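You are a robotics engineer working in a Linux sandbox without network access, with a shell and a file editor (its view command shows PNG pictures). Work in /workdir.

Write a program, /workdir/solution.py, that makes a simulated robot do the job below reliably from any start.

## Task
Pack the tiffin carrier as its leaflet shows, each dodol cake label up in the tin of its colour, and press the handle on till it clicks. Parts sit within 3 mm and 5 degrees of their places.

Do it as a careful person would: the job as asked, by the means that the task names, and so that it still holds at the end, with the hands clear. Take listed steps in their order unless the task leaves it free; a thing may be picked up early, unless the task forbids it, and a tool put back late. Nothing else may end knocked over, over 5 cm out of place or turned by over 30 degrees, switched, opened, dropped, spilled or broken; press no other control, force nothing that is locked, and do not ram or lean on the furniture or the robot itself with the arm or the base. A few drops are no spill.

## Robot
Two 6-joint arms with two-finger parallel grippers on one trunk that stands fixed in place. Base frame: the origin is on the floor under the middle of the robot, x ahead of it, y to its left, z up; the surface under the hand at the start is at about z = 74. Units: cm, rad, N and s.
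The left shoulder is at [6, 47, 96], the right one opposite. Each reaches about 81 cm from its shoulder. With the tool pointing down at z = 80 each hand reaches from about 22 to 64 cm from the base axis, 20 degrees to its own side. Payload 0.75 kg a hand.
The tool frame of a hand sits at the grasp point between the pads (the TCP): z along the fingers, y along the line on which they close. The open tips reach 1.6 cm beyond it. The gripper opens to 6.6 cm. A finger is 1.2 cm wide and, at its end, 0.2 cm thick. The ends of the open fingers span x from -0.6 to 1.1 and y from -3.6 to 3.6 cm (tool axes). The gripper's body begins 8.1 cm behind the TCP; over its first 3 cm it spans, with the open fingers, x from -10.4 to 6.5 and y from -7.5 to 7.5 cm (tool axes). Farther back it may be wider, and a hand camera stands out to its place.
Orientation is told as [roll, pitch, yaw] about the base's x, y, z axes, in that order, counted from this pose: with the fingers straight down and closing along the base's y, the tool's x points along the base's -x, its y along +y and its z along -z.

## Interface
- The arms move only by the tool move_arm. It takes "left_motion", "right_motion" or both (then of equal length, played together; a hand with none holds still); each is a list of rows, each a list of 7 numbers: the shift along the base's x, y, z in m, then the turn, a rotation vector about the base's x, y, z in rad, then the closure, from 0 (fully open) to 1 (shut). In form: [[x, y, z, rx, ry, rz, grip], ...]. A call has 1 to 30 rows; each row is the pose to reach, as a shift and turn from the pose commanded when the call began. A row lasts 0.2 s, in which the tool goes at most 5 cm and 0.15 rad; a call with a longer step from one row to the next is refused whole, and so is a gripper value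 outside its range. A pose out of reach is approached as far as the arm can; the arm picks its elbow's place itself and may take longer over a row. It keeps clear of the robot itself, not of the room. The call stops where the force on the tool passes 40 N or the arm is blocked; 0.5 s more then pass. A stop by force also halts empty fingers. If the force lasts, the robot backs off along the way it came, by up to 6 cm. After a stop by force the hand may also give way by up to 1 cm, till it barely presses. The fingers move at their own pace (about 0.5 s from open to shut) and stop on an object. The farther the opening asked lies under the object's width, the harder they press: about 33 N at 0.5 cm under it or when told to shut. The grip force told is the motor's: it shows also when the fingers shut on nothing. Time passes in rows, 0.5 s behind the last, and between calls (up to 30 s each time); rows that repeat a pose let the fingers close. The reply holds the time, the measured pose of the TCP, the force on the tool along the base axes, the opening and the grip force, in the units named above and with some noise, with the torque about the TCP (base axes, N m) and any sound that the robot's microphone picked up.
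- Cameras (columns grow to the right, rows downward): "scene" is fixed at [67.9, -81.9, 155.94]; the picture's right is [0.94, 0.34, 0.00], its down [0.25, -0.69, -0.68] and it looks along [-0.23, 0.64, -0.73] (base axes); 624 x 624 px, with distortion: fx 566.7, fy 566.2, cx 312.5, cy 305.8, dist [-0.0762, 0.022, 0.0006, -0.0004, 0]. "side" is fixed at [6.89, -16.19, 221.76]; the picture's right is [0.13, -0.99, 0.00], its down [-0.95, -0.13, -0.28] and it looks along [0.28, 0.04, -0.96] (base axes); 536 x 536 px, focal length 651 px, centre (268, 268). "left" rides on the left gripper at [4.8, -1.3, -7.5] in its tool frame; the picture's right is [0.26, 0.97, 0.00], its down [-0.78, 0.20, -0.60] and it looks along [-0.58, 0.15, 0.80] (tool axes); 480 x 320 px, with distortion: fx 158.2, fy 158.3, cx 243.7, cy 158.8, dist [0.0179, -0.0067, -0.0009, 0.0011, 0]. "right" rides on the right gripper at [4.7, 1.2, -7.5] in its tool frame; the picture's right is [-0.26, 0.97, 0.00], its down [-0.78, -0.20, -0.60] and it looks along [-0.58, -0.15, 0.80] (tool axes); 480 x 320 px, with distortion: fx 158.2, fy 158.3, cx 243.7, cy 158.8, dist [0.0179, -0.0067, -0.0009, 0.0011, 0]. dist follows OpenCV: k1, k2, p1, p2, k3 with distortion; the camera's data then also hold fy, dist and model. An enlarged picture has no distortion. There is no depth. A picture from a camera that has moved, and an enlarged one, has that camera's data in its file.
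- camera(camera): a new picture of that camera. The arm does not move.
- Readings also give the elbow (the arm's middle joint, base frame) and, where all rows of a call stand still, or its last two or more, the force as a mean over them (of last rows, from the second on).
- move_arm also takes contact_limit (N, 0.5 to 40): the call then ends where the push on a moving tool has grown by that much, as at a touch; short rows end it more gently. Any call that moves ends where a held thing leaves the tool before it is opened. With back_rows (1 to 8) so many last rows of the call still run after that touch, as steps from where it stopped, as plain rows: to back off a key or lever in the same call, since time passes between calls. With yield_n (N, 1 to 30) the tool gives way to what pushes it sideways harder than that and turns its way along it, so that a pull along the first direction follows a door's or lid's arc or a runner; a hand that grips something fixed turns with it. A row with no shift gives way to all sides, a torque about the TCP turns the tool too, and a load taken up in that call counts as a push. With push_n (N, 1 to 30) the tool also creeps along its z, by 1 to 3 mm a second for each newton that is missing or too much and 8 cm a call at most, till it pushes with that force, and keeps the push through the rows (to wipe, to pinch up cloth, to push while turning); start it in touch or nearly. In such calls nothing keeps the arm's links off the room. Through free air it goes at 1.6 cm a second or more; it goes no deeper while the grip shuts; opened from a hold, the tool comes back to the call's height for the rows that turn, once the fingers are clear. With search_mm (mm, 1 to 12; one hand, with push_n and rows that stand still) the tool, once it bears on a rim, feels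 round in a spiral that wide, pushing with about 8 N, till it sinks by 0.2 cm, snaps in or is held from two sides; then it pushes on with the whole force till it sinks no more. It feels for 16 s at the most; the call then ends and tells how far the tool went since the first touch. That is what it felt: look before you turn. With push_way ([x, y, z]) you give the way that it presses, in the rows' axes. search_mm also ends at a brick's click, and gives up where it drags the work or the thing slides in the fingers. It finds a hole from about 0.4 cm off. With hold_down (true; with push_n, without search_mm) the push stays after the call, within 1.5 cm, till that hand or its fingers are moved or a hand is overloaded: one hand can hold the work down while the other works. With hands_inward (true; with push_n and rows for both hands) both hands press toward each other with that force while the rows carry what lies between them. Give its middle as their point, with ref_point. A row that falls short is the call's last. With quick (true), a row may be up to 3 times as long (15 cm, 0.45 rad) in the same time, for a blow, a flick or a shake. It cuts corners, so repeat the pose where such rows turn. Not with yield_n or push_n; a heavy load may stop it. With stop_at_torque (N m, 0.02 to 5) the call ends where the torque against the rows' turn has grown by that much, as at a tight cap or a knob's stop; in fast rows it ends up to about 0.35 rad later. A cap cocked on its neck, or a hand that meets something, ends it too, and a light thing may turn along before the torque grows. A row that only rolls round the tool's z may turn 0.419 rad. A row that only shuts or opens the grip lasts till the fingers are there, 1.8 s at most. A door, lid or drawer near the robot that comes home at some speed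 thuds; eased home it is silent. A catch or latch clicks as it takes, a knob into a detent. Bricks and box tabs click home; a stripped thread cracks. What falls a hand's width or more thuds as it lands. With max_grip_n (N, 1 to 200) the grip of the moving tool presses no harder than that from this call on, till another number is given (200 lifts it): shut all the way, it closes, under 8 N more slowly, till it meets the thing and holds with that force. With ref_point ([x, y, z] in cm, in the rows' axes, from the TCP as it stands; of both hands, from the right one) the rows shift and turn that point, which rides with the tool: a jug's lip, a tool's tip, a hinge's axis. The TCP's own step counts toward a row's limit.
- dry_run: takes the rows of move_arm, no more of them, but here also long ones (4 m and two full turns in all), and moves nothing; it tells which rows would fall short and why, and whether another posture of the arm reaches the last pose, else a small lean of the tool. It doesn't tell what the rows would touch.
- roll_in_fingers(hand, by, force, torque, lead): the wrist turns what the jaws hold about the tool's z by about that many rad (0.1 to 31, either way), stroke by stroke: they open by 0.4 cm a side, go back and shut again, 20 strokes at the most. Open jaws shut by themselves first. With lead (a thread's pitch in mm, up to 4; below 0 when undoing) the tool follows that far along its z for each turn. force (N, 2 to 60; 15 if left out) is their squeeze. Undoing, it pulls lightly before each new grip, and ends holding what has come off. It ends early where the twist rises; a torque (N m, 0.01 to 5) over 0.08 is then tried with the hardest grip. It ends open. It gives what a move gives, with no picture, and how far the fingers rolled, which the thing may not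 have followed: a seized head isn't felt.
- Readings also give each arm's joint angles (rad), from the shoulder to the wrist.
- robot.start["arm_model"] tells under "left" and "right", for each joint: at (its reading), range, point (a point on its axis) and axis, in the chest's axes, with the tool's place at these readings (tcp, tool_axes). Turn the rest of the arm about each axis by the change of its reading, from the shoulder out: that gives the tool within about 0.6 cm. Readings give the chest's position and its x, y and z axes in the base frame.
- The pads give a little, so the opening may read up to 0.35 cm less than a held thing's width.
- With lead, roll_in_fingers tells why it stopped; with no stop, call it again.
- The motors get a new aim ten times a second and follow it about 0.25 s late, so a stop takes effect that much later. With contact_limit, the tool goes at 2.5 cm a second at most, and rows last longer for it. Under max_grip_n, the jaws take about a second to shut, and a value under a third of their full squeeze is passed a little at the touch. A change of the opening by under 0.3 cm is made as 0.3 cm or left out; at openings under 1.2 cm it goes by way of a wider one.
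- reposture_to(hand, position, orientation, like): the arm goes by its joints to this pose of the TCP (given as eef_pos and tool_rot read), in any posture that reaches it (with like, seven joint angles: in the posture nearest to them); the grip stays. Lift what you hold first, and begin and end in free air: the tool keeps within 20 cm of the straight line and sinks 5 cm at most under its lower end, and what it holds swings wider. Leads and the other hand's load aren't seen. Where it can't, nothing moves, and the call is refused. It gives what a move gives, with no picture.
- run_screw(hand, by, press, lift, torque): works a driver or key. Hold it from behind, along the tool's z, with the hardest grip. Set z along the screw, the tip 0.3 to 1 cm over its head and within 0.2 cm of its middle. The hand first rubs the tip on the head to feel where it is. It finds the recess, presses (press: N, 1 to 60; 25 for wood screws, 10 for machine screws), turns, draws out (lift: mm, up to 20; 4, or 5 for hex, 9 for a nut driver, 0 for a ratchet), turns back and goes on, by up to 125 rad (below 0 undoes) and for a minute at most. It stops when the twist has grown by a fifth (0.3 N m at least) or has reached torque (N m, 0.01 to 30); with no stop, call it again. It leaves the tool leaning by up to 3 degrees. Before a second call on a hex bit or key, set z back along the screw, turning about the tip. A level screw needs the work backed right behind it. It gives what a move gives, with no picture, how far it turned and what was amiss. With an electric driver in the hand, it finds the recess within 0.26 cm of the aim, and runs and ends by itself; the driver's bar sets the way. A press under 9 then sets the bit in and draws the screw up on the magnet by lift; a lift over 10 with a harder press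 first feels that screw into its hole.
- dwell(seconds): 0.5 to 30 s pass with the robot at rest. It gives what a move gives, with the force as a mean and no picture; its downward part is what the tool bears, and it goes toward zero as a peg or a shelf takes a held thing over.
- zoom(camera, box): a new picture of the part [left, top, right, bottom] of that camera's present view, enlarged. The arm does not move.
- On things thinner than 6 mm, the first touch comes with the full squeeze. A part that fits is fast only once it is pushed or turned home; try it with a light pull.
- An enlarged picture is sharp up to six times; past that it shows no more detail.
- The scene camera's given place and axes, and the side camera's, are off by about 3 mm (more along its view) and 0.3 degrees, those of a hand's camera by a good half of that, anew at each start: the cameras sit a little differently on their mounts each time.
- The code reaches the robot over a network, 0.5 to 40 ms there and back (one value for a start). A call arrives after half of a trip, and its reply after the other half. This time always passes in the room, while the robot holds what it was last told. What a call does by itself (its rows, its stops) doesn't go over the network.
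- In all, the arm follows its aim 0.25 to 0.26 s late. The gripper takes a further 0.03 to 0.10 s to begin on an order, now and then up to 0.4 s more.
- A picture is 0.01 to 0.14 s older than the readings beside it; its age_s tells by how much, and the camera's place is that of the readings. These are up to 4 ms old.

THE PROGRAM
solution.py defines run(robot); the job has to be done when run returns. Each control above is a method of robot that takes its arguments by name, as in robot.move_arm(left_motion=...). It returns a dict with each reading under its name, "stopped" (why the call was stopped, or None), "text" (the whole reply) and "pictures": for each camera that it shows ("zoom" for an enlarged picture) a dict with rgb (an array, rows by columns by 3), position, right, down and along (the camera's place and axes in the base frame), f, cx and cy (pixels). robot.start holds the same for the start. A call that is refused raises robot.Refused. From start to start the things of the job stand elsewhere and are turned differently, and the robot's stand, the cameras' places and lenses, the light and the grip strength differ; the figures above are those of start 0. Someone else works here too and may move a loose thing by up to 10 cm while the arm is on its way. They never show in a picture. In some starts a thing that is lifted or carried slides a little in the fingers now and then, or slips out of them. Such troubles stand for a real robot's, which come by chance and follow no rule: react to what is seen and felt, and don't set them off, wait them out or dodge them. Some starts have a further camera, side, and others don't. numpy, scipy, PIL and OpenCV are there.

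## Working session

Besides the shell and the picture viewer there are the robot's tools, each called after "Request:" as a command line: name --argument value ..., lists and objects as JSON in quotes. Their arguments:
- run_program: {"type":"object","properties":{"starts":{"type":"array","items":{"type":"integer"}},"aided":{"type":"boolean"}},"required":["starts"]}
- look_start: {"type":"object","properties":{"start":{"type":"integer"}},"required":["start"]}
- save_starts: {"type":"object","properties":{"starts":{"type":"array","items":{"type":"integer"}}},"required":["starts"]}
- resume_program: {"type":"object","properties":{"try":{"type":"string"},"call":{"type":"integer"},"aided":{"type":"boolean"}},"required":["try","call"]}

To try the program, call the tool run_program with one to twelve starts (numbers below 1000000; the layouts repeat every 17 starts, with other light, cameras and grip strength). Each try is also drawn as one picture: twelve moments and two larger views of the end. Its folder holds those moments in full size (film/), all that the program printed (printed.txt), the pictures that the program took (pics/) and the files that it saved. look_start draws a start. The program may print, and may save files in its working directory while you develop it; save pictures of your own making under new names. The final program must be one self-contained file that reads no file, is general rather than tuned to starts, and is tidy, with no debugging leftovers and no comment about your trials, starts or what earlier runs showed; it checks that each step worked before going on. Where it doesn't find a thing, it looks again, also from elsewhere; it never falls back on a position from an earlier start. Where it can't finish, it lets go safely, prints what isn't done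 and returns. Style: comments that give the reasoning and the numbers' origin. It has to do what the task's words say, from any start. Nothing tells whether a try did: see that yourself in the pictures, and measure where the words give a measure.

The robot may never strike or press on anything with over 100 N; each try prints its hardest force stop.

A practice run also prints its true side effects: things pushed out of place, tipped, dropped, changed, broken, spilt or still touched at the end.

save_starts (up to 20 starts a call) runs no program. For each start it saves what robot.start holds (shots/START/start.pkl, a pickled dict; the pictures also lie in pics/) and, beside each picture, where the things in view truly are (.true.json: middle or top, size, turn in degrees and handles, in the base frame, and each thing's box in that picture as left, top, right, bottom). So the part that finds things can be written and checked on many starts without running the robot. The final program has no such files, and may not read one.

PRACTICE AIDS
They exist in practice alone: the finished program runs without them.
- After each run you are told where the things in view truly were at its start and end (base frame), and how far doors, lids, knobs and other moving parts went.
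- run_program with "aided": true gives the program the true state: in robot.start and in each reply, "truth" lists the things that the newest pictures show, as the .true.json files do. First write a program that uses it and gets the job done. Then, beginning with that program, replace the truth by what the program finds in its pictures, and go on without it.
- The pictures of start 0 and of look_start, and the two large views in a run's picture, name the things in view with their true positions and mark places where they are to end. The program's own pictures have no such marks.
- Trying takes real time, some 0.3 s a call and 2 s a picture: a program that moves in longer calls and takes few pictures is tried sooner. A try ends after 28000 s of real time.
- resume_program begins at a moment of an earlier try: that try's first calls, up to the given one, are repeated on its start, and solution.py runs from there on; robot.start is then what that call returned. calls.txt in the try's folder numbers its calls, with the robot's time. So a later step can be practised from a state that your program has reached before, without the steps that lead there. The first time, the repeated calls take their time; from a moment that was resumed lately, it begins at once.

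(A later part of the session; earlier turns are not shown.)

Request:
run_program --starts '[6001,6003,6007,6008,6010,6011,6012,6014,6015,106,5030]' --aided true

```text
start 6001: the program ran to its end; ended at 1597 s after 656 calls; force stops 1, the hardest at 40 N; side effects: none; picture: runs/020_start6001/film.png
truly, at the start (base frame, cm): green tiffin tin middle [49.0, -6.4, 83.9], turned -102.0 degrees; green dodol cake middle [34.4, -56.9, 75.3], turned -117.0 degrees; yellow tiffin tin middle [58.6, 31.9, 77.0], turned 132.0 degrees; yellow dodol cake middle [34.8, -6.7, 75.3], turned -144.0 degrees; red tiffin tin middle [58.4, 15.0, 77.0], turned 107.0 degrees; red dodol cake middle [30.1, -36.4, 75.8], turned -3.0 degrees; purple tiffin tin middle [38.8, 7.4, 76.8], turned 2.0 degrees; purple dodol cake middle [50.2, -24.6, 76.1], turned -99.0 degrees; tiffin lid middle [45.3, -49.2, 76.0], turned -179.0 degrees; tiffin handle middle [35.4, -18.3, 75.0], turned -2.0 degrees; tiffin cake board middle [46.5, -35.7, 74.4], turned -92.0 degrees; tiffin tin board middle [44.4, 22.4, 74.4], turned -91.0 degrees
truly, at the end (base frame, cm): green tiffin tin middle [43.6, -30.0, 84.7], turned -157.0 degrees; green dodol cake middle [43.7, -30.1, 76.5], turned -114.0 degrees; yellow tiffin tin middle [43.6, -30.0, 81.0], turned -157.0 degrees; yellow dodol cake middle [43.6, -30.1, 80.5], turned -141.0 degrees; red tiffin tin middle [43.7, -30.0, 85.0], turned 24.0 degrees; red dodol cake middle [43.6, -30.0, 84.5], turned -25.0 degrees; purple tiffin tin middle [43.6, -30.0, 89.0], turned 23.0 degrees; purple dodol cake middle [43.6, -30.1, 88.5], turned -99.0 degrees; tiffin lid middle [43.6, -30.0, 92.0], turned -150.0 degrees; tiffin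 handle middle [43.6, -30.0, 95.9], turned 23.0 degrees
Packed the green cake.
Packed the yellow tin.
Setback: the right arm stopped in row 5 (right hand): the held thing left the tool; the commanded pose is now the measured one.
Packed the yellow cake.
Packed the red tin.
Packed the red cake.
Packed the purple tin.
Packed the purple cake.
Packed the lid.
Setback: the right arm stopped in row 1 (right hand): the force on the tool passed its limit at 40 N (the readings are from after the stop); the commanded pose is now the measured one.
Packed the handle.

start 6003: the program ran to its end; ended at 1441 s after 790 calls; force stops 0; side effects: none; picture: runs/020_start6003/film.png
truly, at the start (base frame, cm): green tiffin tin middle [55.6, -7.6, 83.9], turned -77.0 degrees; green dodol cake middle [39.0, -52.8, 75.8], turned 112.0 degrees; yellow tiffin tin middle [56.5, 32.1, 77.0], turned -90.0 degrees; yellow dodol cake middle [54.2, -19.3, 75.3], turned -12.0 degrees; red tiffin tin middle [40.8, 28.9, 77.0], turned 87.0 degrees; red dodol cake middle [62.8, -35.9, 76.1], turned 15.0 degrees; purple tiffin tin middle [40.6, 2.3, 76.2], turned -11.0 degrees; purple dodol cake middle [40.1, -40.8, 76.1], turned 96.0 degrees; tiffin lid middle [52.1, -52.1, 76.0], turned -167.0 degrees; tiffin handle middle [42.4, -15.6, 75.0], turned -87.0 degrees; tiffin tin board middle [53.1, 24.0, 74.4], turned -90.0 degrees
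truly, at the end (base frame, cm): green tiffin tin middle [54.6, -34.4, 84.7], turned -164.0 degrees; green dodol cake middle [54.6, -34.4, 76.5], turned 134.0 degrees; yellow tiffin tin middle [54.6, -34.4, 81.0], turned 16.0 degrees; yellow dodol cake middle [54.6, -34.5, 80.5], turned -62.0 degrees; red tiffin tin middle [54.5, -34.5, 85.0], turned -164.0 degrees; red dodol cake middle [54.6, -34.3, 84.5], turned -15.0 degrees; purple tiffin tin middle [54.5, -34.5, 89.0], turned 16.0 degrees; purple dodol cake middle [54.6, -34.6, 88.5], turned 128.0 degrees; tiffin lid middle [54.4, -34.4, 92.0], turned -149.0 degrees; tiffin handle middle [54.0, -33.1, 96.1], turned -160.0 degrees
Packed the green cake.
Packed the yellow tin.
Packed the yellow cake.
Packed the red tin.
Packed the red cake.
Packed the purple tin.
Packed the purple cake.
Packed the lid.
Setback: the hands' cameras lost sight of the handle.
Setback: the handle does not show in the carrier.
Setback: the left hand's camera does not show the handle where it was.
Setback: no camera shows the handle on the table.
Setback: the handle does not show in the carrier.
Not done: the handle is not packed.

start 6007: the program did not end by itself; ended at 8 s after 10 calls; force stops 0; side effects: none; picture: runs/020_start6007/film.png
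truly, at the start (base frame, cm): green tiffin tin middle [42.3, 6.3, 83.9], turned -74.0 degrees; green dodol cake middle [30.9, -20.8, 76.1], turned 103.0 degrees; yellow tiffin tin middle [58.4, 11.3, 76.2], turned -86.0 degrees; yellow dodol cake middle [56.5, -12.8, 76.0], turned 11.0 degrees; red tiffin tin middle [34.0, 44.1, 77.0], turned -99.0 degrees; red dodol cake middle [31.1, -9.0, 75.8], turned -84.0 degrees; purple tiffin tin middle [53.5, 37.8, 77.0], turned -83.0 degrees; purple dodol cake middle [30.1, 11.4, 75.3], turned -19.0 degrees; tiffin lid middle [33.1, -34.8, 76.2], turned 82.0 degrees; tiffin handle middle [51.6, -30.5, 75.8], turned 12.0 degrees; tiffin tin board middle [42.2, 37.2, 74.4], turned -99.0 degrees; tiffin cake board middle [43.7, -24.4, 74.4], turned -96.0 degrees; tiffin leaflet middle [77.4, 5.8, 87.3], turned -96.0 degrees
truly, at the end (base frame, cm): green tiffin tin middle [42.3, 6.3, 83.9], turned -74.0 degrees; green dodol cake middle [30.9, -20.8, 76.1], turned 103.0 degrees; yellow tiffin tin middle [58.4, 11.3, 76.2], turned -86.0 degrees; yellow dodol cake middle [56.5, -12.8, 76.0], turned 11.0 degrees; red tiffin tin middle [34.0, 44.1, 77.0], turned -99.0 degrees; red dodol cake middle [31.1, -9.0, 75.8], turned -84.0 degrees; purple tiffin tin middle [53.5, 37.8, 77.0], turned -83.0 degrees; purple dodol cake middle [30.1, 11.4, 75.3], turned -19.0 degrees; tiffin lid middle [33.1, -34.8, 76.2], turned 82.0 degrees; tiffin handle middle [51.6, -30.5, 75.8], turned 12.0 degrees; tiffin cake board middle [43.7, -24.4, 74.4], turned -96.0 degrees

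start 6008: the program ran to its end; ended at 2152 s after 934 calls; force stops 0; side effects: none; picture: runs/020_start6008/film.png
truly, at the start (base frame, cm): green tiffin tin middle [44.5, -7.0, 83.9], turned -90.0 degrees; green dodol cake middle [48.6, -28.8, 76.1], turned -107.0 degrees; yellow tiffin tin middle [54.1, 33.5, 77.0], turned -16.0 degrees; yellow dodol cake middle [32.6, -35.5, 76.1], turned 131.0 degrees; red tiffin tin middle [35.0, 32.0, 77.0], turned -86.0 degrees; red dodol cake middle [57.6, -12.8, 75.3], turned -10.0 degrees; purple tiffin tin middle [33.1, 12.1, 77.0], turned -43.0 degrees; purple dodol cake middle [31.4, -14.3, 75.3], turned 148.0 degrees; tiffin lid middle [46.2, -45.4, 76.2], turned 74.0 degrees; tiffin handle middle [60.2, -43.8, 75.4], turned 110.0 degrees; tiffin tin board middle [42.8, 23.3, 74.4], turned -92.0 degrees
truly, at the end (base frame, cm): green tiffin tin middle [46.4, -19.6, 83.9], turned -147.0 degrees; green dodol cake middle [46.4, -19.6, 75.7], turned -38.0 degrees; yellow tiffin tin middle [46.4, -19.6, 80.2], turned 32.0 degrees; yellow dodol cake middle [46.5, -19.7, 79.7], turned 106.0 degrees; red tiffin tin middle [46.4, -19.6, 84.2], turned 31.0 degrees; red dodol cake middle [46.4, -19.6, 83.7], turned 109.0 degrees; purple tiffin tin middle [46.4, -19.6, 88.2], turned 32.0 degrees; purple dodol cake middle [46.4, -19.5, 87.7], turned 121.0 degrees; tiffin lid middle [46.3, -19.6, 91.2], turned 102.0 degrees; tiffin handle middle [45.4, -18.6, 95.3], turned -144.0 degrees; tiffin tin board middle [42.8, 23.3, 74.4], turned -92.0 degrees
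Setback: the hands' cameras lost sight of the green cake.
Setback: the hands' cameras lost sight of the green cake.
Setback: the hands' cameras lost sight of the green cake.
Setback: the hands' cameras lost sight of the green cake.
Packed the green cake.
Setback: the right hand's camera does not show the yellow tin where it was.
Packed the yellow tin.
Packed the yellow cake.
Packed the red tin.
Packed the red cake.
Packed the purple tin.
Packed the purple cake.
Packed the lid.
Setback: the hands' cameras lost sight of the handle.
Setback: the handle does not show in the carrier.
Setback: no camera shows the handle on the table.
Setback: the handle does not show in the carrier.
Setback: no camera shows the handle on the table.
Not done: the handle is not packed.

start 6010: the program ran to its end; ended at 1254 s after 772 calls; force stops 0; side effects: none; picture: runs/020_start6010/film.png
truly, at the start (base frame, cm): green tiffin tin middle [49.5, -7.0, 83.9], turned -90.0 degrees; green dodol cake middle [60.3, -44.4, 76.1], turned -128.0 degrees; yellow tiffin tin middle [64.5, 27.5, 77.0], turned 157.0 degrees; yellow dodol cake middle [35.8, -3.4, 75.3], turned -112.0 degrees; red tiffin tin middle [44.8, 26.9, 77.0], turned 11.0 degrees; red dodol cake middle [37.8, -36.0, 76.1], turned -74.0 degrees; purple tiffin tin middle [44.2, 13.3, 77.0], turned -9.0 degrees; purple dodol cake middle [49.8, -25.0, 76.1], turned -105.0 degrees; tiffin lid middle [34.3, -16.0, 75.4], turned -93.0 degrees; tiffin handle middle [61.9, -7.2, 75.0], turned 51.0 degrees; tiffin tin board middle [49.2, 21.9, 74.4], turned -99.0 degrees; blue syrup pan middle [69.0, 53.0, 77.7], turned 0.0 degrees
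truly, at the end (base frame, cm): green tiffin tin middle [53.1, -29.6, 84.7], turned -147.0 degrees; green dodol cake middle [53.1, -29.6, 76.5], turned -134.0 degrees; yellow tiffin tin middle [53.1, -29.6, 81.0], turned 32.0 degrees; yellow dodol cake middle [53.0, -29.6, 80.5], turned -174.0 degrees; red tiffin tin middle [53.1, -29.7, 85.0], turned -147.0 degrees; red dodol cake middle [53.2, -29.6, 84.5], turned -56.0 degrees; purple tiffin tin middle [53.1, -29.7, 89.0], turned 33.0 degrees; purple dodol cake middle [53.2, -29.8, 88.5], turned -114.0 degrees; tiffin lid middle [53.1, -29.7, 92.0], turned -118.0 degrees; tiffin handle middle [53.1, -29.6, 95.9], turned 33.0 degrees
Packed the green cake.
Packed the yellow tin.
Packed the yellow cake.
Packed the red tin.
Packed the red cake.
Packed the purple tin.
Packed the purple cake.
Packed the lid.
Packed the handle.

start 6011: the program ran to its end; ended at 1222 s after 731 calls; force stops 0; side effects: none; picture: runs/020_start6011/film.png
truly, at the start (base frame, cm): green tiffin tin middle [52.4, 5.4, 83.9], turned -95.0 degrees; green dodol cake middle [32.7, -40.2, 75.9], turned 67.0 degrees; yellow tiffin tin middle [59.2, 40.4, 77.0], turned 67.0 degrees; yellow dodol cake middle [39.8, -4.2, 75.3], turned 95.0 degrees; red tiffin tin middle [39.4, 37.8, 77.0], turned -9.0 degrees; red dodol cake middle [48.3, -14.9, 76.1], turned 9.0 degrees; purple tiffin tin middle [34.5, 12.8, 76.7], turned 85.0 degrees; purple dodol cake middle [70.6, -28.6, 75.3], turned -40.0 degrees; tiffin lid middle [49.5, -34.6, 76.2], turned 127.0 degrees; tiffin handle middle [37.5, -19.4, 75.8], turned 6.0 degrees; tiffin tin board middle [45.1, 29.9, 74.4], turned -87.0 degrees; tiffin cake board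 middle [45.7, -26.1, 74.4], turned -88.0 degrees
truly, at the end (base frame, cm): green tiffin tin middle [47.3, -19.9, 84.7], turned -149.0 degrees; green dodol cake middle [47.4, -19.9, 76.5], turned 140.0 degrees; yellow tiffin tin middle [47.3, -19.8, 81.0], turned -149.0 degrees; yellow dodol cake middle [47.4, -19.8, 80.5], turned 46.0 degrees; red tiffin tin middle [47.3, -19.8, 85.0], turned -149.0 degrees; red dodol cake middle [47.3, -19.8, 84.5], turned 12.0 degrees; purple tiffin tin middle [47.3, -19.8, 89.0], turned -149.0 degrees; purple dodol cake middle [47.2, -19.8, 88.5], turned 36.0 degrees; tiffin lid middle [47.4, -19.7, 92.0], turned 143.0 degrees; tiffin handle middle [47.3, -19.9, 95.9], turned -149.0 degrees
Packed the green cake.
Packed the yellow tin.
Packed the yellow cake.
Packed the red tin.
Packed the red cake.
Packed the purple tin.
Packed the purple cake.
Packed the lid.
Packed the handle.

start 6012: the program ran to its end; ended at 1035 s after 628 calls; force stops 0; side effects: none; picture: runs/020_start6012/film.png
truly, at the start (base frame, cm): green tiffin tin middle [47.2, 0.3, 83.9], turned -82.0 degrees; green dodol cake middle [37.9, -38.0, 76.1], turned -122.0 degrees; yellow tiffin tin middle [46.2, 39.3, 77.0], turned 112.0 degrees; yellow dodol cake middle [29.5, -8.4, 75.3], turned -10.0 degrees; red tiffin tin middle [28.3, 28.6, 77.0], turned -101.0 degrees; red dodol cake middle [41.3, -46.7, 76.1], turned -57.0 degrees; purple tiffin tin middle [53.4, 20.7, 77.0], turned 26.0 degrees; purple dodol cake middle [45.5, -23.2, 76.1], turned 7.0 degrees; tiffin lid middle [59.1, -37.3, 76.0], turned -31.0 degrees; tiffin handle middle [55.6, -23.5, 75.7], turned -24.0 degrees; tiffin tin board middle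 [39.7, 29.0, 74.4], turned -87.0 degrees; tiffin cake board middle [42.3, -34.3, 74.4], turned -84.0 degrees
truly, at the end (base frame, cm): green tiffin tin middle [42.3, -15.2, 83.9], turned -129.0 degrees; green dodol cake middle [42.4, -15.3, 75.7], turned -128.0 degrees; yellow tiffin tin middle [42.3, -15.2, 80.2], turned 51.0 degrees; yellow dodol cake middle [42.3, -15.1, 79.7], turned -57.0 degrees; red tiffin tin middle [42.3, -15.2, 84.2], turned -129.0 degrees; red dodol cake middle [42.4, -15.1, 83.7], turned -36.0 degrees; purple tiffin tin middle [42.3, -15.2, 88.2], turned 51.0 degrees; purple dodol cake middle [42.3, -15.2, 87.7], turned 44.0 degrees; tiffin lid middle [42.2, -15.2, 91.2], turned 1.0 degrees; tiffin handle middle [42.3, -15.2, 95.1], turned -129.0 degrees; tiffin tin board middle [39.7, 29.0, 74.4], turned -87.0 degrees
truly, parts that move: green gift box right inner wall turns from 90 (shut) to 0 (open) degrees: 0 at the start, 0 to 0 on the way, 0 at the end; green gift box right outer wall turns from 90 (shut) to 0 (open) degrees: -0 at the start, -0 to -0 on the way, -0 at the end
Packed the green cake.
Packed the yellow tin.
Packed the yellow cake.
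Packed the red tin.
Packed the red cake.
Packed the purple tin.
Packed the purple cake.
Packed the lid.
Packed the handle.

start 6014: the program ran to its end; ended at 1511 s after 630 calls; force stops 0; side effects: none; picture: runs/020_start6014/film.png
truly, at the start (base frame, cm): green tiffin tin middle [48.9, 3.6, 83.9], turned -96.0 degrees; green dodol cake middle [72.8, -24.6, 75.3], turned 87.0 degrees; yellow tiffin tin middle [60.8, 37.9, 77.0], turned -34.0 degrees; yellow dodol cake middle [50.1, -16.7, 76.1], turned -43.0 degrees; red tiffin tin middle [40.7, 40.2, 77.0], turned -86.0 degrees; red dodol cake middle [38.0, -25.7, 76.1], turned -95.0 degrees; purple tiffin tin middle [39.1, 19.4, 77.0], turned -153.0 degrees; purple dodol cake middle [32.8, -4.6, 75.3], turned 126.0 degrees; tiffin lid middle [40.8, -41.1, 76.0], turned 104.0 degrees; tiffin handle middle [63.1, -6.2, 75.0], turned 31.0 degrees; tiffin tin board middle [47.0, 30.7, 74.4], turned -96.0 degrees; stirrer pan middle [68.0, -56.5, 77.6], turned -90.0 degrees; tiffin cake board middle [45.9, -27.6, 74.4], turned -93.0 degrees
truly, at the end (base frame, cm): green tiffin tin middle [52.9, -30.9, 84.7], turned -152.0 degrees; green dodol cake middle [53.0, -30.9, 76.5], turned 95.0 degrees; yellow tiffin tin middle [53.0, -30.9, 81.0], turned -152.0 degrees; yellow dodol cake middle [53.1, -31.0, 80.5], turned -82.0 degrees; red tiffin tin middle [52.9, -30.9, 85.0], turned -152.0 degrees; red dodol cake middle [52.9, -30.9, 84.5], turned -127.0 degrees; purple tiffin tin middle [52.8, -30.8, 89.0], turned -152.0 degrees; purple dodol cake middle [52.8, -30.8, 88.5], turned 91.0 degrees; tiffin lid middle [52.8, -30.9, 92.0], turned 108.0 degrees; tiffin handle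 middle [52.9, -30.9, 95.9], turned 28.0 degrees
Packed the green cake.
Packed the yellow tin.
Packed the yellow cake.
Packed the red tin.
Packed the red cake.
Packed the purple tin.
Packed the purple cake.
Packed the lid.
Packed the handle.

start 6015: the program ran to its end; ended at 1512 s after 622 calls; force stops 0; side effects: none; picture: runs/020_start6015/film.png
truly, at the start (base frame, cm): green tiffin tin middle [50.7, -0.2, 83.9], turned -98.0 degrees; green dodol cake middle [45.1, -53.5, 75.3], turned 136.0 degrees; yellow tiffin tin middle [59.7, 39.2, 77.0], turned 136.0 degrees; yellow dodol cake middle [60.9, -16.8, 75.8], turned 19.0 degrees; red tiffin tin middle [41.7, 33.1, 77.0], turned -133.0 degrees; red dodol cake middle [48.4, -39.9, 76.1], turned 5.0 degrees; purple tiffin tin middle [46.4, 15.7, 77.0], turned -66.0 degrees; purple dodol cake middle [33.9, -16.4, 75.8], turned 115.0 degrees; tiffin lid middle [61.0, -36.3, 76.2], turned -63.0 degrees; tiffin handle middle [46.5, -12.0, 75.0], turned -174.0 degrees; tiffin cake board middle [46.5, -30.7, 74.4], turned -91.0 degrees; tiffin tin board middle [47.4, 26.8, 74.4], turned -87.0 degrees
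truly, at the end (base frame, cm): green tiffin tin middle [50.9, -25.2, 84.7], turned -142.0 degrees; green dodol cake middle [51.0, -25.2, 76.5], turned 154.0 degrees; yellow tiffin tin middle [50.9, -25.2, 81.0], turned 38.0 degrees; yellow dodol cake middle [51.0, -25.3, 80.5], turned -9.0 degrees; red tiffin tin middle [50.9, -25.2, 85.0], turned -142.0 degrees; red dodol cake middle [50.9, -25.3, 84.5], turned -2.0 degrees; purple tiffin tin middle [50.9, -25.2, 89.0], turned -141.0 degrees; purple dodol cake middle [50.9, -25.3, 88.5], turned 96.0 degrees; tiffin lid middle [50.9, -25.3, 92.0], turned -7.0 degrees; tiffin handle middle [50.9, -25.2, 95.9], turned -142.0 degrees
Packed the green cake.
Packed the yellow tin.
Packed the yellow cake.
Packed the red tin.
Packed the red cake.
Packed the purple tin.
Packed the purple cake.
Packed the lid.
Packed the handle.

start 106: the program ran to its end; ended at 1182 s after 683 calls; force stops 0; side effects: none; picture: runs/020_start106/film.png
truly, at the start (base frame, cm): green tiffin tin middle [49.3, 0.7, 83.9], turned -79.0 degrees; green dodol cake middle [57.0, -27.5, 76.1], turned 55.0 degrees; yellow tiffin tin middle [59.4, 30.3, 77.0], turned -76.0 degrees; yellow dodol cake middle [31.6, -23.2, 75.9], turned -171.0 degrees; red tiffin tin middle [35.4, 34.3, 77.0], turned 90.0 degrees; red dodol cake middle [45.5, -18.6, 76.1], turned -105.0 degrees; purple tiffin tin middle [36.0, 12.6, 76.2], turned -98.0 degrees; purple dodol cake middle [34.8, -1.1, 75.3], turned -102.0 degrees; tiffin lid middle [45.2, -38.1, 76.2], turned -119.0 degrees; tiffin handle middle [58.8, -14.3, 75.7], turned -157.0 degrees; tiffin tin board middle [46.6, 33.5, 74.4], turned -90.0 degrees; tiffin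 cake board middle [47.1, -26.2, 74.4], turned -95.0 degrees
truly, at the end (base frame, cm): green tiffin tin middle [54.8, -32.9, 84.7], turned -144.0 degrees; green dodol cake middle [54.8, -32.9, 76.5], turned -106.0 degrees; yellow tiffin tin middle [54.8, -32.9, 81.0], turned -144.0 degrees; yellow dodol cake middle [54.9, -33.0, 80.5], turned 123.0 degrees; red tiffin tin middle [54.8, -32.9, 85.0], turned 36.0 degrees; red dodol cake middle [54.7, -32.9, 84.5], turned -139.0 degrees; purple tiffin tin middle [54.7, -32.9, 89.0], turned 35.0 degrees; purple dodol cake middle [54.8, -33.0, 88.5], turned -143.0 degrees; tiffin lid middle [54.6, -32.8, 92.0], turned -129.0 degrees; tiffin handle middle [54.8, -32.9, 95.9], turned -144.0 degrees
Setback: the right arm stopped in row 6 (right hand): the held thing left the tool; the commanded pose is now the measured one.
Packed the green cake.
Packed the yellow tin.
Packed the yellow cake.
Packed the red tin.
Packed the red cake.
Setback: the right hand's camera does not show the purple tin where it was.
Packed the purple tin.
Packed the purple cake.
Packed the lid.
Packed the handle.

start 5030: the program ran to its end; ended at 1278 s after 800 calls; force stops 0; side effects: none; picture: runs/020_start5030/film.png
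truly, at the start (base frame, cm): green tiffin tin middle [45.3, -5.1, 83.9], turned -103.0 degrees; green dodol cake middle [28.3, -37.8, 76.0], turned -89.0 degrees; yellow tiffin tin middle [67.4, 26.2, 76.2], turned -18.0 degrees; yellow dodol cake middle [57.4, -0.9, 75.3], turned 104.0 degrees; red tiffin tin middle [32.7, 31.7, 77.0], turned -14.0 degrees; red dodol cake middle [30.4, -4.2, 75.3], turned -177.0 degrees; purple tiffin tin middle [39.2, 16.2, 77.0], turned 150.0 degrees; purple dodol cake middle [31.1, -51.9, 75.9], turned 38.0 degrees; tiffin lid middle [43.5, -44.7, 76.2], turned -89.0 degrees; tiffin handle middle [50.8, -26.0, 75.8], turned 88.0 degrees; tiffin tin board middle [43.6, 23.3, 74.4], turned -89.0 degrees
truly, at the end (base frame, cm): green tiffin tin middle [47.0, -31.4, 84.7], turned -170.0 degrees; green dodol cake middle [47.1, -31.4, 76.5], turned -84.0 degrees; yellow tiffin tin middle [47.0, -31.4, 81.0], turned -171.0 degrees; yellow dodol cake middle [47.1, -31.4, 80.5], turned 18.0 degrees; red tiffin tin middle [47.0, -31.5, 85.0], turned -171.0 degrees; red dodol cake middle [47.0, -31.4, 84.5], turned 104.0 degrees; purple tiffin tin middle [47.0, -31.4, 89.0], turned -170.0 degrees; purple dodol cake middle [46.9, -31.4, 88.5], turned 5.0 degrees; tiffin lid middle [46.9, -31.4, 92.0], turned -53.0 degrees; tiffin handle middle [47.0, -31.4, 95.9], turned -171.0 degrees; tiffin tin board middle [43.6, 23.3, 74.4], turned -89.0 degrees
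Packed the green cake.
Setback: the left hand's camera does not show the yellow tin where it was.
Packed the yellow tin.
Packed the yellow cake.
Packed the red tin.
Packed the red cake.
Packed the purple tin.
Packed the purple cake.
Packed the lid.
Packed the handle.
```

```bash
cd /workdir; python tmp/s.py 020 | cut -c1-170; ls runs/020_start6007; cat runs/020_start6007/printed.txt | tail; cat runs/020_start6007/calls.txt | cut -c1-150
```

```text
106 | lid/r gc/r 
  48 T right arm stopped in row 6 (right hand): the held thing left the tool; the commanded pose is now the meas
   gc/r base/r GC:7<0> yt/l YT:9<0> YC:7<1> rt/l RT:8<1> RC:5<0> pt/r PT 
  465 T right hand's camera does not show the purple tin where it was
   PT:5<1> PC:4<1> LID:5<1> HANDLE p12*:3<0> n=683
5030 | handle/r 
  37 untracked green cake as {'green cake': 0.0, 'yellow cake': 15.708692442155275} 0.40 vs[-0.0 0.2 0.0 t19/18 
   base/r 
  66 untracked green cake as {'green cake': 0.0, 'yellow cake': 20.056094188490054} 0.39 vs[-0.1 0.2 0.0 t19/18 
   gc/r GC:6<0> yt/l 
  153 T left hand's camera does not show the yellow tin where it was
  162 untracked yellow tin as {'yellow tin': 0.0} 0.44 vs[0.1 -0.1 0.0 t0/0 y54]
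   yt/l YT:8<0> yc/r YC:7<1> rt/l RT:7<1> RC 
  486 NOTE reseat [ 0.32 -0.1 0.02] true[0.1 -0.2 0.0 t0]
  :10<0> pt/l PT:6<1> pc/r PC:6<3> LID:3<3> HANDLE p12 p16 p20 p25 p30*:2<0> n=800
6001 | pc/r base/r GC:6<1> yc/r 
  130 untracked yellow cake as {'green cake': 28.34666974220895, 'yellow cake': 0.0, 'red cake': 35.999999999999
   yt/l 
  158 untracked yellow cake as {'green cake': 28.475350506171992, 'yellow cake': 0.0, 'red cake': 35.99999999999
   YT:8<1> YC 
  238 T right arm stopped in row 5 (right hand): the held thing left the tool; the commanded pose is now the mea
   YC:6<0> rt/l RT:7<0> rc/r RC:5<1> PT:5<1> PC:6<0> LID:3<0> HANDLE 
  597 ## stopped in row 1 (right hand): the force on the tool passed its limit at 40 N (the readings are from af
  597 T right arm stopped in row 1 (right hand): the force on the tool passed its limit at 40 N (the readings ar
   HANDLE p12 p16*:3<0> n=656
6003 | rc/r base/r gc/r GC:6<0> pt/l yt/l YT:8<1> YC:6<1> rt/l RT:6<0> RC 
  440 NOTE reseat [0.27 0.06 0.01] true[-0.1 -0.3 0.0 t0]
  :10<1> pt/l PT:5<1> PC:4<1> LID:3<2> HANDLE 
  673 T hands' cameras lost sight of the handle
  679 T handle does not show in the carrier
  690 survey: boards=2 missing=['handle']
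  722 look round: boards=2 missing=[] ['handle vs[-25.4 59.0 -21.1 t92/27 y70]']
  723 untracked handle as {} 0.19 vs[-25.5 57.4 -21.1 t92/27 y70]
   handle/l 
  726 T left hand's camera does not show the handle where it was
  734 survey: boards=2 missing=['handle']
  782 look round: boards=2 missing=['handle']
  782 TROUBLE no camera shows the handle on the table
  787 T handle does not show in the carrier
   n=790
/workdir/runs/020_start6007 no log
6008 | gc/r rc/r base/r GC 
  110 T hands' cameras lost sight of the green cake
   GC 
  151 T hands' cameras lost sight of the green cake
   GC 
  190 T hands' cameras lost sight of the green cake
   GC 
  230 T hands' cameras lost sight of the green cake
   GC:6<1> yt/l YT 
  330 T right hand's camera does not show the yellow tin where it was
   YT:9<0> YC:7<1> rt/l RT:6<0> RC:6<0> pt/l PT:6<1> PC:5<1> LID:3<2> handle/r HANDLE 
  810 T hands' cameras lost sight of the handle
  816 T handle does not show in the carrier
  826 survey: boards=2 missing=['handle']
  874 look round: boards=2 missing=['handle']
  874 TROUBLE no camera shows the handle on the table
  878 T handle does not show in the carrier
  886 survey: boards=2 missing=['handle']
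  934 look round: boards=2 missing=['handle']
  934 TROUBLE no camera shows the handle on the table
   n=934
6010 | pc/r 
  34 untracked green cake as {'green cake': 0.0} 0.37 vs[0.1 0.2 -0.0 t0/0 y0]
   base/r 
  63 untracked green cake as {'green cake': 0.0} 0.37 vs[0.2 0.2 -0.0 t0/0 y0]
   GC:6<1> yt/l YT:8<1> YC:7<1> rt/l RT:6<1> RC:7<0> pt/l PT:8<1> PC:5<1> LID:3<1> handle/r HANDLE p12 p16 p20 p25 p30*:11<0> n=772
6011 | rc/r 
  34 untracked purple cake as {'purple cake': 0.0} 0.39 vs[0.3 0.0 -0.0 t0/0 y0]
   handle/r 
  61 untracked purple cake as {'purple cake': 0.0} 0.39 vs[0.2 0.0 -0.0 t0/0 y0]
   base/r 
  92 untracked purple cake as {'purple cake': 0.0} 0.39 vs[0.3 0.0 -0.0 t0/0 y0]
   gc/r 
  120 untracked purple cake as {'purple cake': 0.0} 0.39 vs[0.3 0.0 -0.0 t0/0 y0]
   GC:6<1> 
  173 untracked purple cake as {'purple cake': 0.0} 0.39 vs[0.3 0.0 -0.0 t0/0 y0]
   pt/l 
  199 untracked purple cake as {'purple cake': 0.0} 0.39 vs[0.3 0.0 -0.0 t0/0 y0]
   yt/l 
  226 untracked purple cake as {'purple cake': 0.0} 0.39 vs[0.3 0.0 -0.0 t0/0 y0]
   YT:8<1> 
  286 untracked purple cake as {'purple cake': 0.0} 0.39 vs[0.3 0.0 -0.0 t0/0 y0]
   YC:6<1> 
  336 untracked purple cake as {'purple cake': 0.0} 0.39 vs[0.3 0.0 -0.0 t0/0 y0]
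   rt/l 
  363 untracked purple cake as {'purple cake': 0.0} 0.39 vs[0.3 0.0 -0.0 t0/0 y0]
   rt/l 
  389 untracked purple cake as {'purple cake': 0.0} 0.39 vs[0.3 0.0 -0.0 t0/0 y0]
   RT:6<1> 
  441 untracked purple cake as {'purple cake': 0.0} 0.39 vs[0.3 0.0 -0.0 t0/0 y0]
   RC:5<1> 
  489 untracked purple cake as {'purple cake': 0.0} 0.39 vs[0.3 0.0 -0.0 t0/0 y0]
   pt/l 
  516 untracked purple cake as {'purple cake': 0.0} 0.39 vs[0.3 0.0 -0.0 t0/0 y0]
   PT:5<0> 
  569 untracked purple cake as {'purple cake': 0.0} 0.39 vs[0.3 0.0 -0.0 t0/0 y0]
   pc/r PC:4<2> LID:3<1> HANDLE p12*:2<0> n=731
6012 | pc/r 
  38 untracked yellow cake as {'yellow cake': 0.0, 'red cake': 36.0} 0.33 vs[0.4 0.2 -0.0 t0/0 y0]
   base/r 
  66 untracked yellow cake as {'green cake': 44.34343723124237, 'yellow cake': 0.0, 'red cake': 36.0} 0.30 vs[0.
   GC:6<1> 
  122 untracked yellow cake as {'green cake': 44.83286809659798, 'yellow cake': 0.0, 'red cake': 36.0} 0.31 vs[0
   yt/l 
  149 untracked yellow cake as {'green cake': 43.75008503766502, 'yellow cake': 0.0, 'red cake': 36.0} 0.31 vs[0
   YT:8<0> 
  208 untracked yellow cake as {'green cake': 44.425242406931616, 'yellow cake': 0.0, 'red cake': 36.0} 0.29 vs[
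  209 untracked yellow cake as {'green cake': 44.80224835854881, 'yellow cake': 0.0, 'red cake': 36.0} 0.36 vs[0
   YC:6<1> rt/l RT:6<1> RC:5<1> pt/l PT:6<0> PC:4<2> lid/r LID:3<1> HANDLE p12*:3<0> n=628
6014 | gc/r base/r GC:6<1> yt/l YT:9<1> YC:6<1> rt/l RT:7<1> RC:6<1> pt/l PT:6<1> PC:4<1> LID:3<1> 
  559 untracked handle as {} 0.58 vs[-0.0 -0.3 -0.0 t92/92 y-0]
  560 untracked handle as {} 0.63 vs[-0.0 -0.4 -0.0 t92/92 y-0]
   HANDLE p12 p16 p20 p25*:6<0> n=630
6015 | lid/r yc/r base/r GC:6<1> yt/l YT:8<0> YC:6<1> rt/l RT:6<1> RC:6<1> pt/l PT:5<1> PC:4<1> LID:3<1> HANDLE p12 p16 p20 p25 p30*:3<0> n=622
calls.txt
film
film.png
pics
printed.txt
solution.py
1 3.8 s move_arm
2 7.3 s move_arm
3 7.3 s zoom
4 7.4 s zoom
5 7.8 s zoom
6 7.9 s zoom
7 7.9 s zoom
8 8.0 s zoom
9 8.0 s zoom
10 8.1 s zoom
```

```bash
cd /workdir; ls -la runs/020_start6007/ runs/020_start6007/pics | head -50; sed -n 120,222p src/60_cell.py
```

```text
runs/020_start6007/:
total 1036
drwxr-xr-x  4 agent agent   4096 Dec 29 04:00 .
drwxr-xr-x 71 agent agent   4096 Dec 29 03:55 ..
-rw-r--r--  1 agent agent    139 Jan  1  1970 calls.txt
drwxr-xr-x  2 agent agent   4096 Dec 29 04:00 film
-rw-r--r--  1 agent agent 909044 Jan  1  1970 film.png
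drwxr-xr-x  2 agent agent   4096 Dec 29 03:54 pics
-rw-r--r--  1 agent agent      0 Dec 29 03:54 printed.txt
-rw-r--r--  1 agent agent 127679 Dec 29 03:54 solution.py

runs/020_start6007/pics:
total 6016
drwxr-xr-x 2 agent agent   4096 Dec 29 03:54 .
drwxr-xr-x 4 agent agent   4096 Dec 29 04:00 ..
-rw-r--r-- 1 agent agent    274 Jan  1  1970 000_left.json
-rw-r--r-- 1 agent agent 227527 Jan  1  1970 000_left.png
-rw-r--r-- 1 agent agent    276 Jan  1  1970 000_right.json
-rw-r--r-- 1 agent agent 227596 Jan  1  1970 000_right.png
-rw-r--r-- 1 agent agent    271 Jan  1  1970 000_scene.json
-rw-r--r-- 1 agent agent 635100 Jan  1  1970 000_scene.png
-rw-r--r-- 1 agent agent    195 Jan  1  1970 000_side.json
-rw-r--r-- 1 agent agent 515096 Jan  1  1970 000_side.png
-rw-r--r-- 1 agent agent    193 Jan  1  1970 004_zoom.json
-rw-r--r-- 1 agent agent 648966 Jan  1  1970 004_zoom.png
-rw-r--r-- 1 agent agent    195 Jan  1  1970 005_zoom.json
-rw-r--r-- 1 agent agent 514450 Jan  1  1970 005_zoom.png
-rw-r--r-- 1 agent agent    194 Jan  1  1970 006_zoom.json
-rw-r--r-- 1 agent agent 615113 Jan  1  1970 006_zoom.png
-rw-r--r-- 1 agent agent    192 Jan  1  1970 007_zoom.json
-rw-r--r-- 1 agent agent 628311 Jan  1  1970 007_zoom.png
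-rw-r--r-- 1 agent agent    193 Jan  1  1970 008_zoom.json
-rw-r--r-- 1 agent agent 622323 Jan  1  1970 008_zoom.png
-rw-r--r-- 1 agent agent    196 Jan  1  1970 009_zoom.json
-rw-r--r-- 1 agent agent 469962 Jan  1  1970 009_zoom.png
-rw-r--r-- 1 agent agent    196 Jan  1  1970 010_zoom.json
-rw-r--r-- 1 agent agent 497859 Jan  1  1970 010_zoom.png
-rw-r--r-- 1 agent agent    196 Jan  1  1970 011_zoom.json
-rw-r--r-- 1 agent agent 476246 Jan  1  1970 011_zoom.png
                    part.T = seek(view, part, part.doubts(0.1, 0.02), 1.2, 8)[1]
                    part.T = self.settled(part, eye, grow)
                score, T = rest_on(view, part, part.T[2, 3], 0.05, 0.005)
                fits.append((score - 0.04 * abs(grow), T))
        score, part.T = max(fits, key=lambda fit: fit[0])
        part.level = norm(difference(part.flat(part.middle, yaw_of(part.T)), part.T)[3:]) < 2 * DEG
        return score

    def find_boards(self):
        """Find the boards, and fit the fixed cameras to them: as told, the two disagree by up to 3 cm."""
        views, boards = [self.fixed_view(camera, TILES, TILE_REACH) for camera in self.cameras], []
        found = sorted((lead for view in views for lead in board_leads(view)), key=lambda lead: -lead[0])
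        for T in self.boards + [T for _, T in found]:
            if len(boards) < 2 and all(norm((T - board.T)[:3, 3]) > 2 * BOARD[0] for board in boards):
                known = len(boards) < len(self.boards)
                boards.append(Body(board_shape(), T, SURE if known else doubts(3.0, 0.01, 1e-5, 0.1)))
        if not boards:
            return
        for view in views:
            view.doubt = CAMERA_DOUBT
        adjust(views, boards, 3.0, 12)
        #D dbg(f"boards {[[round(float(match(v,b)),2) for v in views] for b in boards]}")
        self.boards += [board.T for board in boards[len(self.boards):] if max(match(view, board) for view in views) > 0.45]
        for camera, view in zip(self.cameras, views):
            self.corrections[camera] = self.corrections[camera] @ inverse(view.prior) @ view.T

    def examine(self, view, part, reach):
        """Fit a lying part to a view. Gives its score, and the names that its colours allow with their costs."""
        view = self.screened(view, part.points)
        _, part.T = find(view, part, reach, spin=0.2 * (part.kind == "base") if part.sighted else math.pi / 2)
        score = self.ground(view, part) * min(1, 2.5 * view.shows(part.points, part).mean())
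        stacked = part.kind == "base" and len(self.packed) > 1  # then its shape alone tells it from all else
        return score, {"base": 0} if stacked else name_costs(view, part)

    def candidates(self, kind, looks, taken):
        """(score, part, name costs) for the places in looks that may hold a part of this kind, the best first."""
        shape, found = carrier_shape(self.packed) if kind == "base" else KINDS[kind].shape, []
        for view, middle, reach in looks:
            leading = [Part(kind, T) for _, T in leads(view, middle, reach, kind, shape.plain if kind == "tin" else shape)]
            for part in [part for part in leading if not any(map(part.overlaps, taken))][:5]:
                part.shape = shape
                score, costs = self.examine(view, part, 1.0)
                misses = sum(k == kind and norm((p - part.middle)[:2]) < 3 for k, p in self.misses)
                #D dbg_lead(part, score, costs, view)
                found.append((score - 0.1 * misses, part, costs))
        return sorted(found, key=lambda lead: -lead[0])

    def search(self, looks):
        """Find missing parts in looks, each a view with the middle and reach of what it shows.

        Large things come first, as their edges mimic the small ones; and a tin passes for
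        the base more easily than the base for a tin.
        """
        taken = list(self.parts.values())
        for kind in ("tin", "base", "lid", "cake", "handle"):
            names, things = [name for name in self.missing if name.endswith(kind)], {}
            for score, part, costs in self.candidates(kind, looks, taken) if names else ():
                if score > KINDS[kind].least and costs.keys() & names and not any(map(part.overlaps, taken)):
                    things.setdefault(next(filter(part.overlaps, things), part), []).append(costs)
            for part, name in zip(things, best_names(list(things.values())[:len(names)], names)):
                taken.append(part)
                if name:
                    part.name, self.parts[name] = name, part

    def track(self, part, views):
        """Refresh a part's pose from the first of views that has it in sight; False if it doesn't show there."""
        before, level = part.T, part.level
        view = next((view for view in views
                     if self.screened(view, part.points).shows(part.points, part).mean() > 0.6), None)
        if view is None:
            return True
        score, costs = self.examine(view, part, 1.5)
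        #D dbg_track(part, costs, score)
        if (costs and part.name not in costs) or score < part.sizes.least + 0.1 * (not costs):
            part.T, part.level = before, level
            return False
        if part.kind == "tin" and part.sighted:  # from afar, long straps tell a turn to 2 degrees; lugs may not
            part.T = spun(part.T, spin_between(part.T, before))
        part.surveyed = True
        return True

    def tiles(self, camera):
        return [(self.fixed_view(camera, middle[None], TILE_REACH + 1), middle, TILE_REACH) for middle in TILES]

    def survey(self):
        """With both arms parked: see that each part is where it was, and find those that aren't.

        The scene camera's slant shows colours and tilts best; the side camera is asked for what it can't see.
        """
        self.parts = {name: part for name, part in self.parts.items() if not part.lost}
        tiles, unseen = functools.cache(self.tiles), []
        if not self.boards:
            self.find_boards()
        for part in list(self.parts.values()):
            nearest = norm(TILES - part.middle, axis=1).argmin()
            if not self.track(part, (tiles(camera)[nearest][0] for camera in self.cameras)):
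                unseen.append(self.parts.pop(part.name))
        if self.missing:
            self.search([look for camera in self.cameras for look in tiles(camera)])
        for part in unseen:  # these cameras' word counts only against parts that they showed before
            if not part.surveyed:
                self.parts.setdefault(part.name, part)
        self.mark_area()
```

```bash
cd /workdir; cat src/50_survey.py; sed -n 54,80p tmp/dev.py
```

```text
# ----------------------------------------------------------------------------
# Recognising the parts
# ----------------------------------------------------------------------------

# Hue in degrees and saturation of the four colours, and of the wood that the tins' glossy walls mirror.
COLOURS = {"green": (105, 0.47), "yellow": (43, 0.78), "red": (7, 0.70), "purple": (285, 0.42)}
WOOD = (31, 0.35)
SEEN = 0.4  # parts match their edges by 0.5 to 0.85, a bare table or a wrong place by 0.35 or less


class Part(Body):
    def __init__(self, name, T):
        self.name, self.kind = name, name.split()[-1]
        self.sizes = KINDS[self.kind]
        self.level = False  # known to lie flat
        self.sighted = False  # a hand's camera has told its turn
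        self.surveyed = False  # a fixed camera has shown it
        self.lost = False  # its pose is a guess, good only to keep clear of it
        super().__init__(self.sizes.shape, T)

    @property
    def round(self):
        return self.kind in ("cake", "lid")

    @property
    def keyed(self):
        """Whether it is round but for its lugs or straps."""
        return self.kind in ("tin", "base")

    @property
    def points(self):
        return moved(self.T, self.shape.cloud)

    @property
    def centre(self):
        """Its middle, in its own axes."""
        return Z * 2.45 * (self.kind == "handle")

    @property
    def middle(self):
        return moved(self.T, self.centre)

    @property
    def footprint(self):
        """Points all over what it may rest on, in its own axes."""
        if self.kind == "handle":  # either side of its bar, of the sockets and of the grip
            return np.vstack([corners(np.linspace(-6.2, 6.2, 32), [-1.02, 1.02], [0, 0.38]),
                              corners([-6.2, -5.2, 5.2, 6.2], [-1.02, 1.02], [1.47]),
                              corners(np.linspace(-3.2, 3.2, 17), [-0.93, 0.93], [GRIP_HEIGHT])])
        return np.vstack([circle(self.sizes.foot * k / 6, -self.sizes.rest, 1 + 10 * k) for k in range(7)])

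    @property
    def discs(self):
        """Seen from above, discs round these points of it cover it; their radius is its span."""
        reach = {"handle": 4.3, "tin": 1.3, "base": 0.9}.get(self.kind, 0)
        return self.centre + np.outer([-1, -0.33, 0.33, 1] if reach else [0], reach * X)

    def overlaps(self, other):
        """Whether two parts would lie more than 2.5 cm into each other."""
        apart = moved(self.T, self.discs)[:, None] - moved(other.T, other.discs)
        return norm(apart[..., :2], axis=-1).min() < self.sizes.span + other.sizes.span - 2.5

    def doubts(self, shift, angle):
        """A doubt about this part's pose; a round part's turn about its axis is left alone."""
        return doubts(shift, shift, angle, 1e-5 if self.round else angle)

    def flat(self, p, yaw):
        """Its pose with the middle over p, when it lies as now but on a flat surface at p's height."""
        R = turn(Z * yaw)
        if self.kind == "handle":  # on its side; the grip is thinner than the bar is wide and droops a little
            R = R @ turn(X * math.copysign(92 * DEG, self.T[2, 1]))
        return pose(R, p + Z * self.sizes.rest - (R @ self.centre) * [1, 1, 0])


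def lying_ways(kind):
    """The rotations in which a kind of thing may lie; the edge of a board tilts it."""
    if kind == "base":
        return [turn(Z * a * DEG) for a in range(0, 180, 5)]
    if kind == "handle":
        return [turn(Z * a * DEG) @ turn(X * roll * DEG) for a in range(0, 360, 8) for roll in (90, 78, 102)]
    most = math.asin(BOARD[2] / KINDS[kind].foot)
    return [np.eye(3)] + [turn(heading(2 * math.pi * k / count) * tilt)
                          for count, tilt in ((6, most / 2), (12, most)) for k in range(count)]


def leads(view, middle, reach, kind, shape):
    """(score, pose) of the places within reach of middle that look like shape, a thing of that kind."""
    top = view.from_above(middle + 2 * Z, reach + (20 if kind == "base" else 7))
    poses = [pose(R, middle + Z * (KINDS[kind].rest + BOARD[2] / 2)) for R in lying_ways(kind)]
    return [(score, T) for score, T in scan(top, Body(shape, poses[0]), poses, reach, 0.25, apart=3)
            if score > 0.35 and view.shows(T[None, :3, 3])[0]]


def board_leads(view):
    """(share of it that shows, rough pose) of each board. The table's grain and rim have straight edges
    too, so a board is told by its light orange; it covers some tenth of the grid, the table most of the rest."""
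    grid = corners(range(15, 80), range(-65, 65), [TABLE + BOARD[2]])
    red, green, blue = view.read(view.rgb, view.project(grid)).T
    tone, shown = np.minimum(red - blue, green / 2), view.shows(grid)
    light = np.where(shown, tone > np.percentile(tone[shown], [50, 96]).mean(), 0.2).reshape(65, 130)
    patch, yaws = corners(range(-20, 21), range(-20, 21), [0]).reshape(41, 41, 3), np.arange(0, 180, 2) * DEG
    masks = [(BOARD + 0.5 - np.abs(patch @ turn(Z * yaw)))[..., :2].clip(0, 1).prod(-1) for yaw in yaws]
    shares = np.array([cv2.filter2D(light, -1, mask / mask.sum(), borderType=cv2.BORDER_CONSTANT).ravel()
                       for mask in masks])
    while shares.max() > 0.45:
        k, spot = np.unravel_index(shares.argmax(), shares.shape)
        yield shares[k, spot], upright(grid[spot], yaws[k])
        shares[:, norm(grid - grid[spot], axis=1) < 2 * BOARD[0]] = 0


def colour_costs(colour, blend):
    """For each of the four colours, by how many degrees it suits worse than the best.

    What is seen is a mix of the true colour with blend, so it is the way from blend that counts in
    the plane of hue and saturation; the less, the nearer to blend the colour is.
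    """
    def away(hue, saturation):
        return saturation * heading(hue * DEG) - blend[1] * heading(blend[0] * DEG)

    seen = away(*colour[:2])
    angles = {name: abs(wrap(bearing(seen) - bearing(away(*pure)))) / DEG for name, pure in COLOURS.items()}
    return {name: (angle - min(angles.values())) * min(norm(seen) / 0.3, 1) for name, angle in angles.items()}


def name_costs(view, part):
    """The names that the colours allow a part of this kind and pose, each with how ill it suits (degrees of hue)."""
    def at(points):
        return view.colour(points, part)

    front = heading(bearing(moved(inverse(part.T), view.camera[:3, 3])) + np.linspace(-0.9, 0.9, 21))
    if part.keyed:
        wall = RIM * front - 1.2 * Z
        costs = colour_costs(at(wall) if view.shows(moved(part.T, wall), part).mean() > 0.3 else WOOD, WOOD)
        names = {"base" if colour == "green" else colour + " tin": cost for colour, cost in costs.items()}
        allowed = at(-4.7 * front - 0.8 * Z)[1] < 0.38  # it is white inside
    elif part.kind == "cake":  # where glare pales its top, the side tells
        colour = max(at(circle(2.0, 0)), at(CAKE_RADIUS * front - 0.7 * Z), key=lambda seen: min(seen[1], 0.2))
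        names = {colour + " cake": cost for colour, cost in colour_costs(colour, (0, 0)).items()}
        allowed = at(circle(1.1, 0))[1] < min(0.35, colour[1] - 0.1)  # its label is white
    elif part.kind == "lid":
        knob, disc = at(circle(0.5, 1.9)), at(circle(3.8, 0.3))
        names, allowed = {"lid": 0}, knob[2] < 0.8 * disc[2] and disc[1] < 0.3
    else:
        grip = at(np.outer(np.linspace(-3, 3, 13), X) + GRIP_HEIGHT * Z)
        steel = at(corners([-5.9, -5.5, 5.5, 5.9], [math.copysign(0.9, part.T[2, 1])], [0.3, 0.7, 1.1]))
        names, allowed = {"handle": 0}, abs(wrap(grip[0] - 22, 360)) < 20 and grip[1] > max(steel[1] + 0.1, 0.2)
        #D dbg_handle(part, grip, steel)
    return {name: cost for name, cost in names.items() if allowed and cost < 45}


def best_names(evidence, names):
    """Share names out among things so that they suit best; None for a thing that another name suits nearly as well.

    The evidence on each thing is a list of name costs, one from each view of it.
    """
    def total(order):
        return sum(costs.get(name, 60) for name, views in zip(order, evidence) for costs in views)

    best, *others = sorted(itertools.permutations(names, len(evidence)), key=total)
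    return [name if all(order[k] == name or total(order) > total(best) + 12 for order in others) else None
            for k, name in enumerate(best)]


def find(view, part, reach, angle=0.07, spin=0):
    """Seek part within reach of where it is thought to be: the score and the pose in this view.

    With spin, the turn of a tin or the base may be that far off. It is then also sought
    without its lugs or straps, and the likeliest turns are tried on that place.
    """
    fits = [seek(view, part, part.doubts(0.3, angle), reach)]
    if not (spin and part.keyed):
        return fits[0]
    start, shape, part.shape = part.T, part.shape, part.shape.plain
    _, plain = seek(view, part, doubts(0.3, 0.3, angle, 1e-5), reach)
    part.T, part.shape = plain, shape
    for turned in spins(view, part, spin, 3):
        part.T = spun(plain, turned)
        fits.append(seek(view, part, part.doubts(0.15, 0.03), 0.4, 12))
    # By its mean strength, a turn that hides the lugs would look best. So the edges' strength is
    # summed as far as it exceeds that of chance, and a turn costs up to 4 edge samples.
    merits = []
    for _, part.T in fits:
        merits.append((strengths(view, part) - 0.25).sum() - 4 * min(abs(spin_between(start, part.T)) / 0.3, 1))
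    part.T = start
    return fits[np.argmax(merits)]


def rest_on(view, part, height, doubt, tilt):
    """Fit part to a view, given the height of its origin: that tells the distance better than its size."""
    eye = view.camera[:3, 3]
    part.T = shifted(part.T, (part.T[:3, 3] - eye) * (height - part.T[2, 3]) / (part.T[2, 3] - eye[2]))
    part.prior, part.doubt = part.T, part.doubts(2.0, 0.1)
    part.doubt[2:5] = doubt, tilt, tilt
    adjust([view], [part], 0.25, 5)
    return match(view, part), part.T
real_run = run
def run(robot):
    REC[0] = robot = Rec(robot); t0 = time.process_time()
    try: real_run(robot)
    except Exception:
        dbg(traceback.format_exc()); print(traceback.format_exc()[-400:])
    finally:
        dbg('cpu %.0f mem %d' % (time.process_time() - t0, __import__('resource').getrusage(0).ru_maxrss // 1024)); open('dbg.txt', 'w').write('\n'.join(DBG) + '\n'); robot.save()
```

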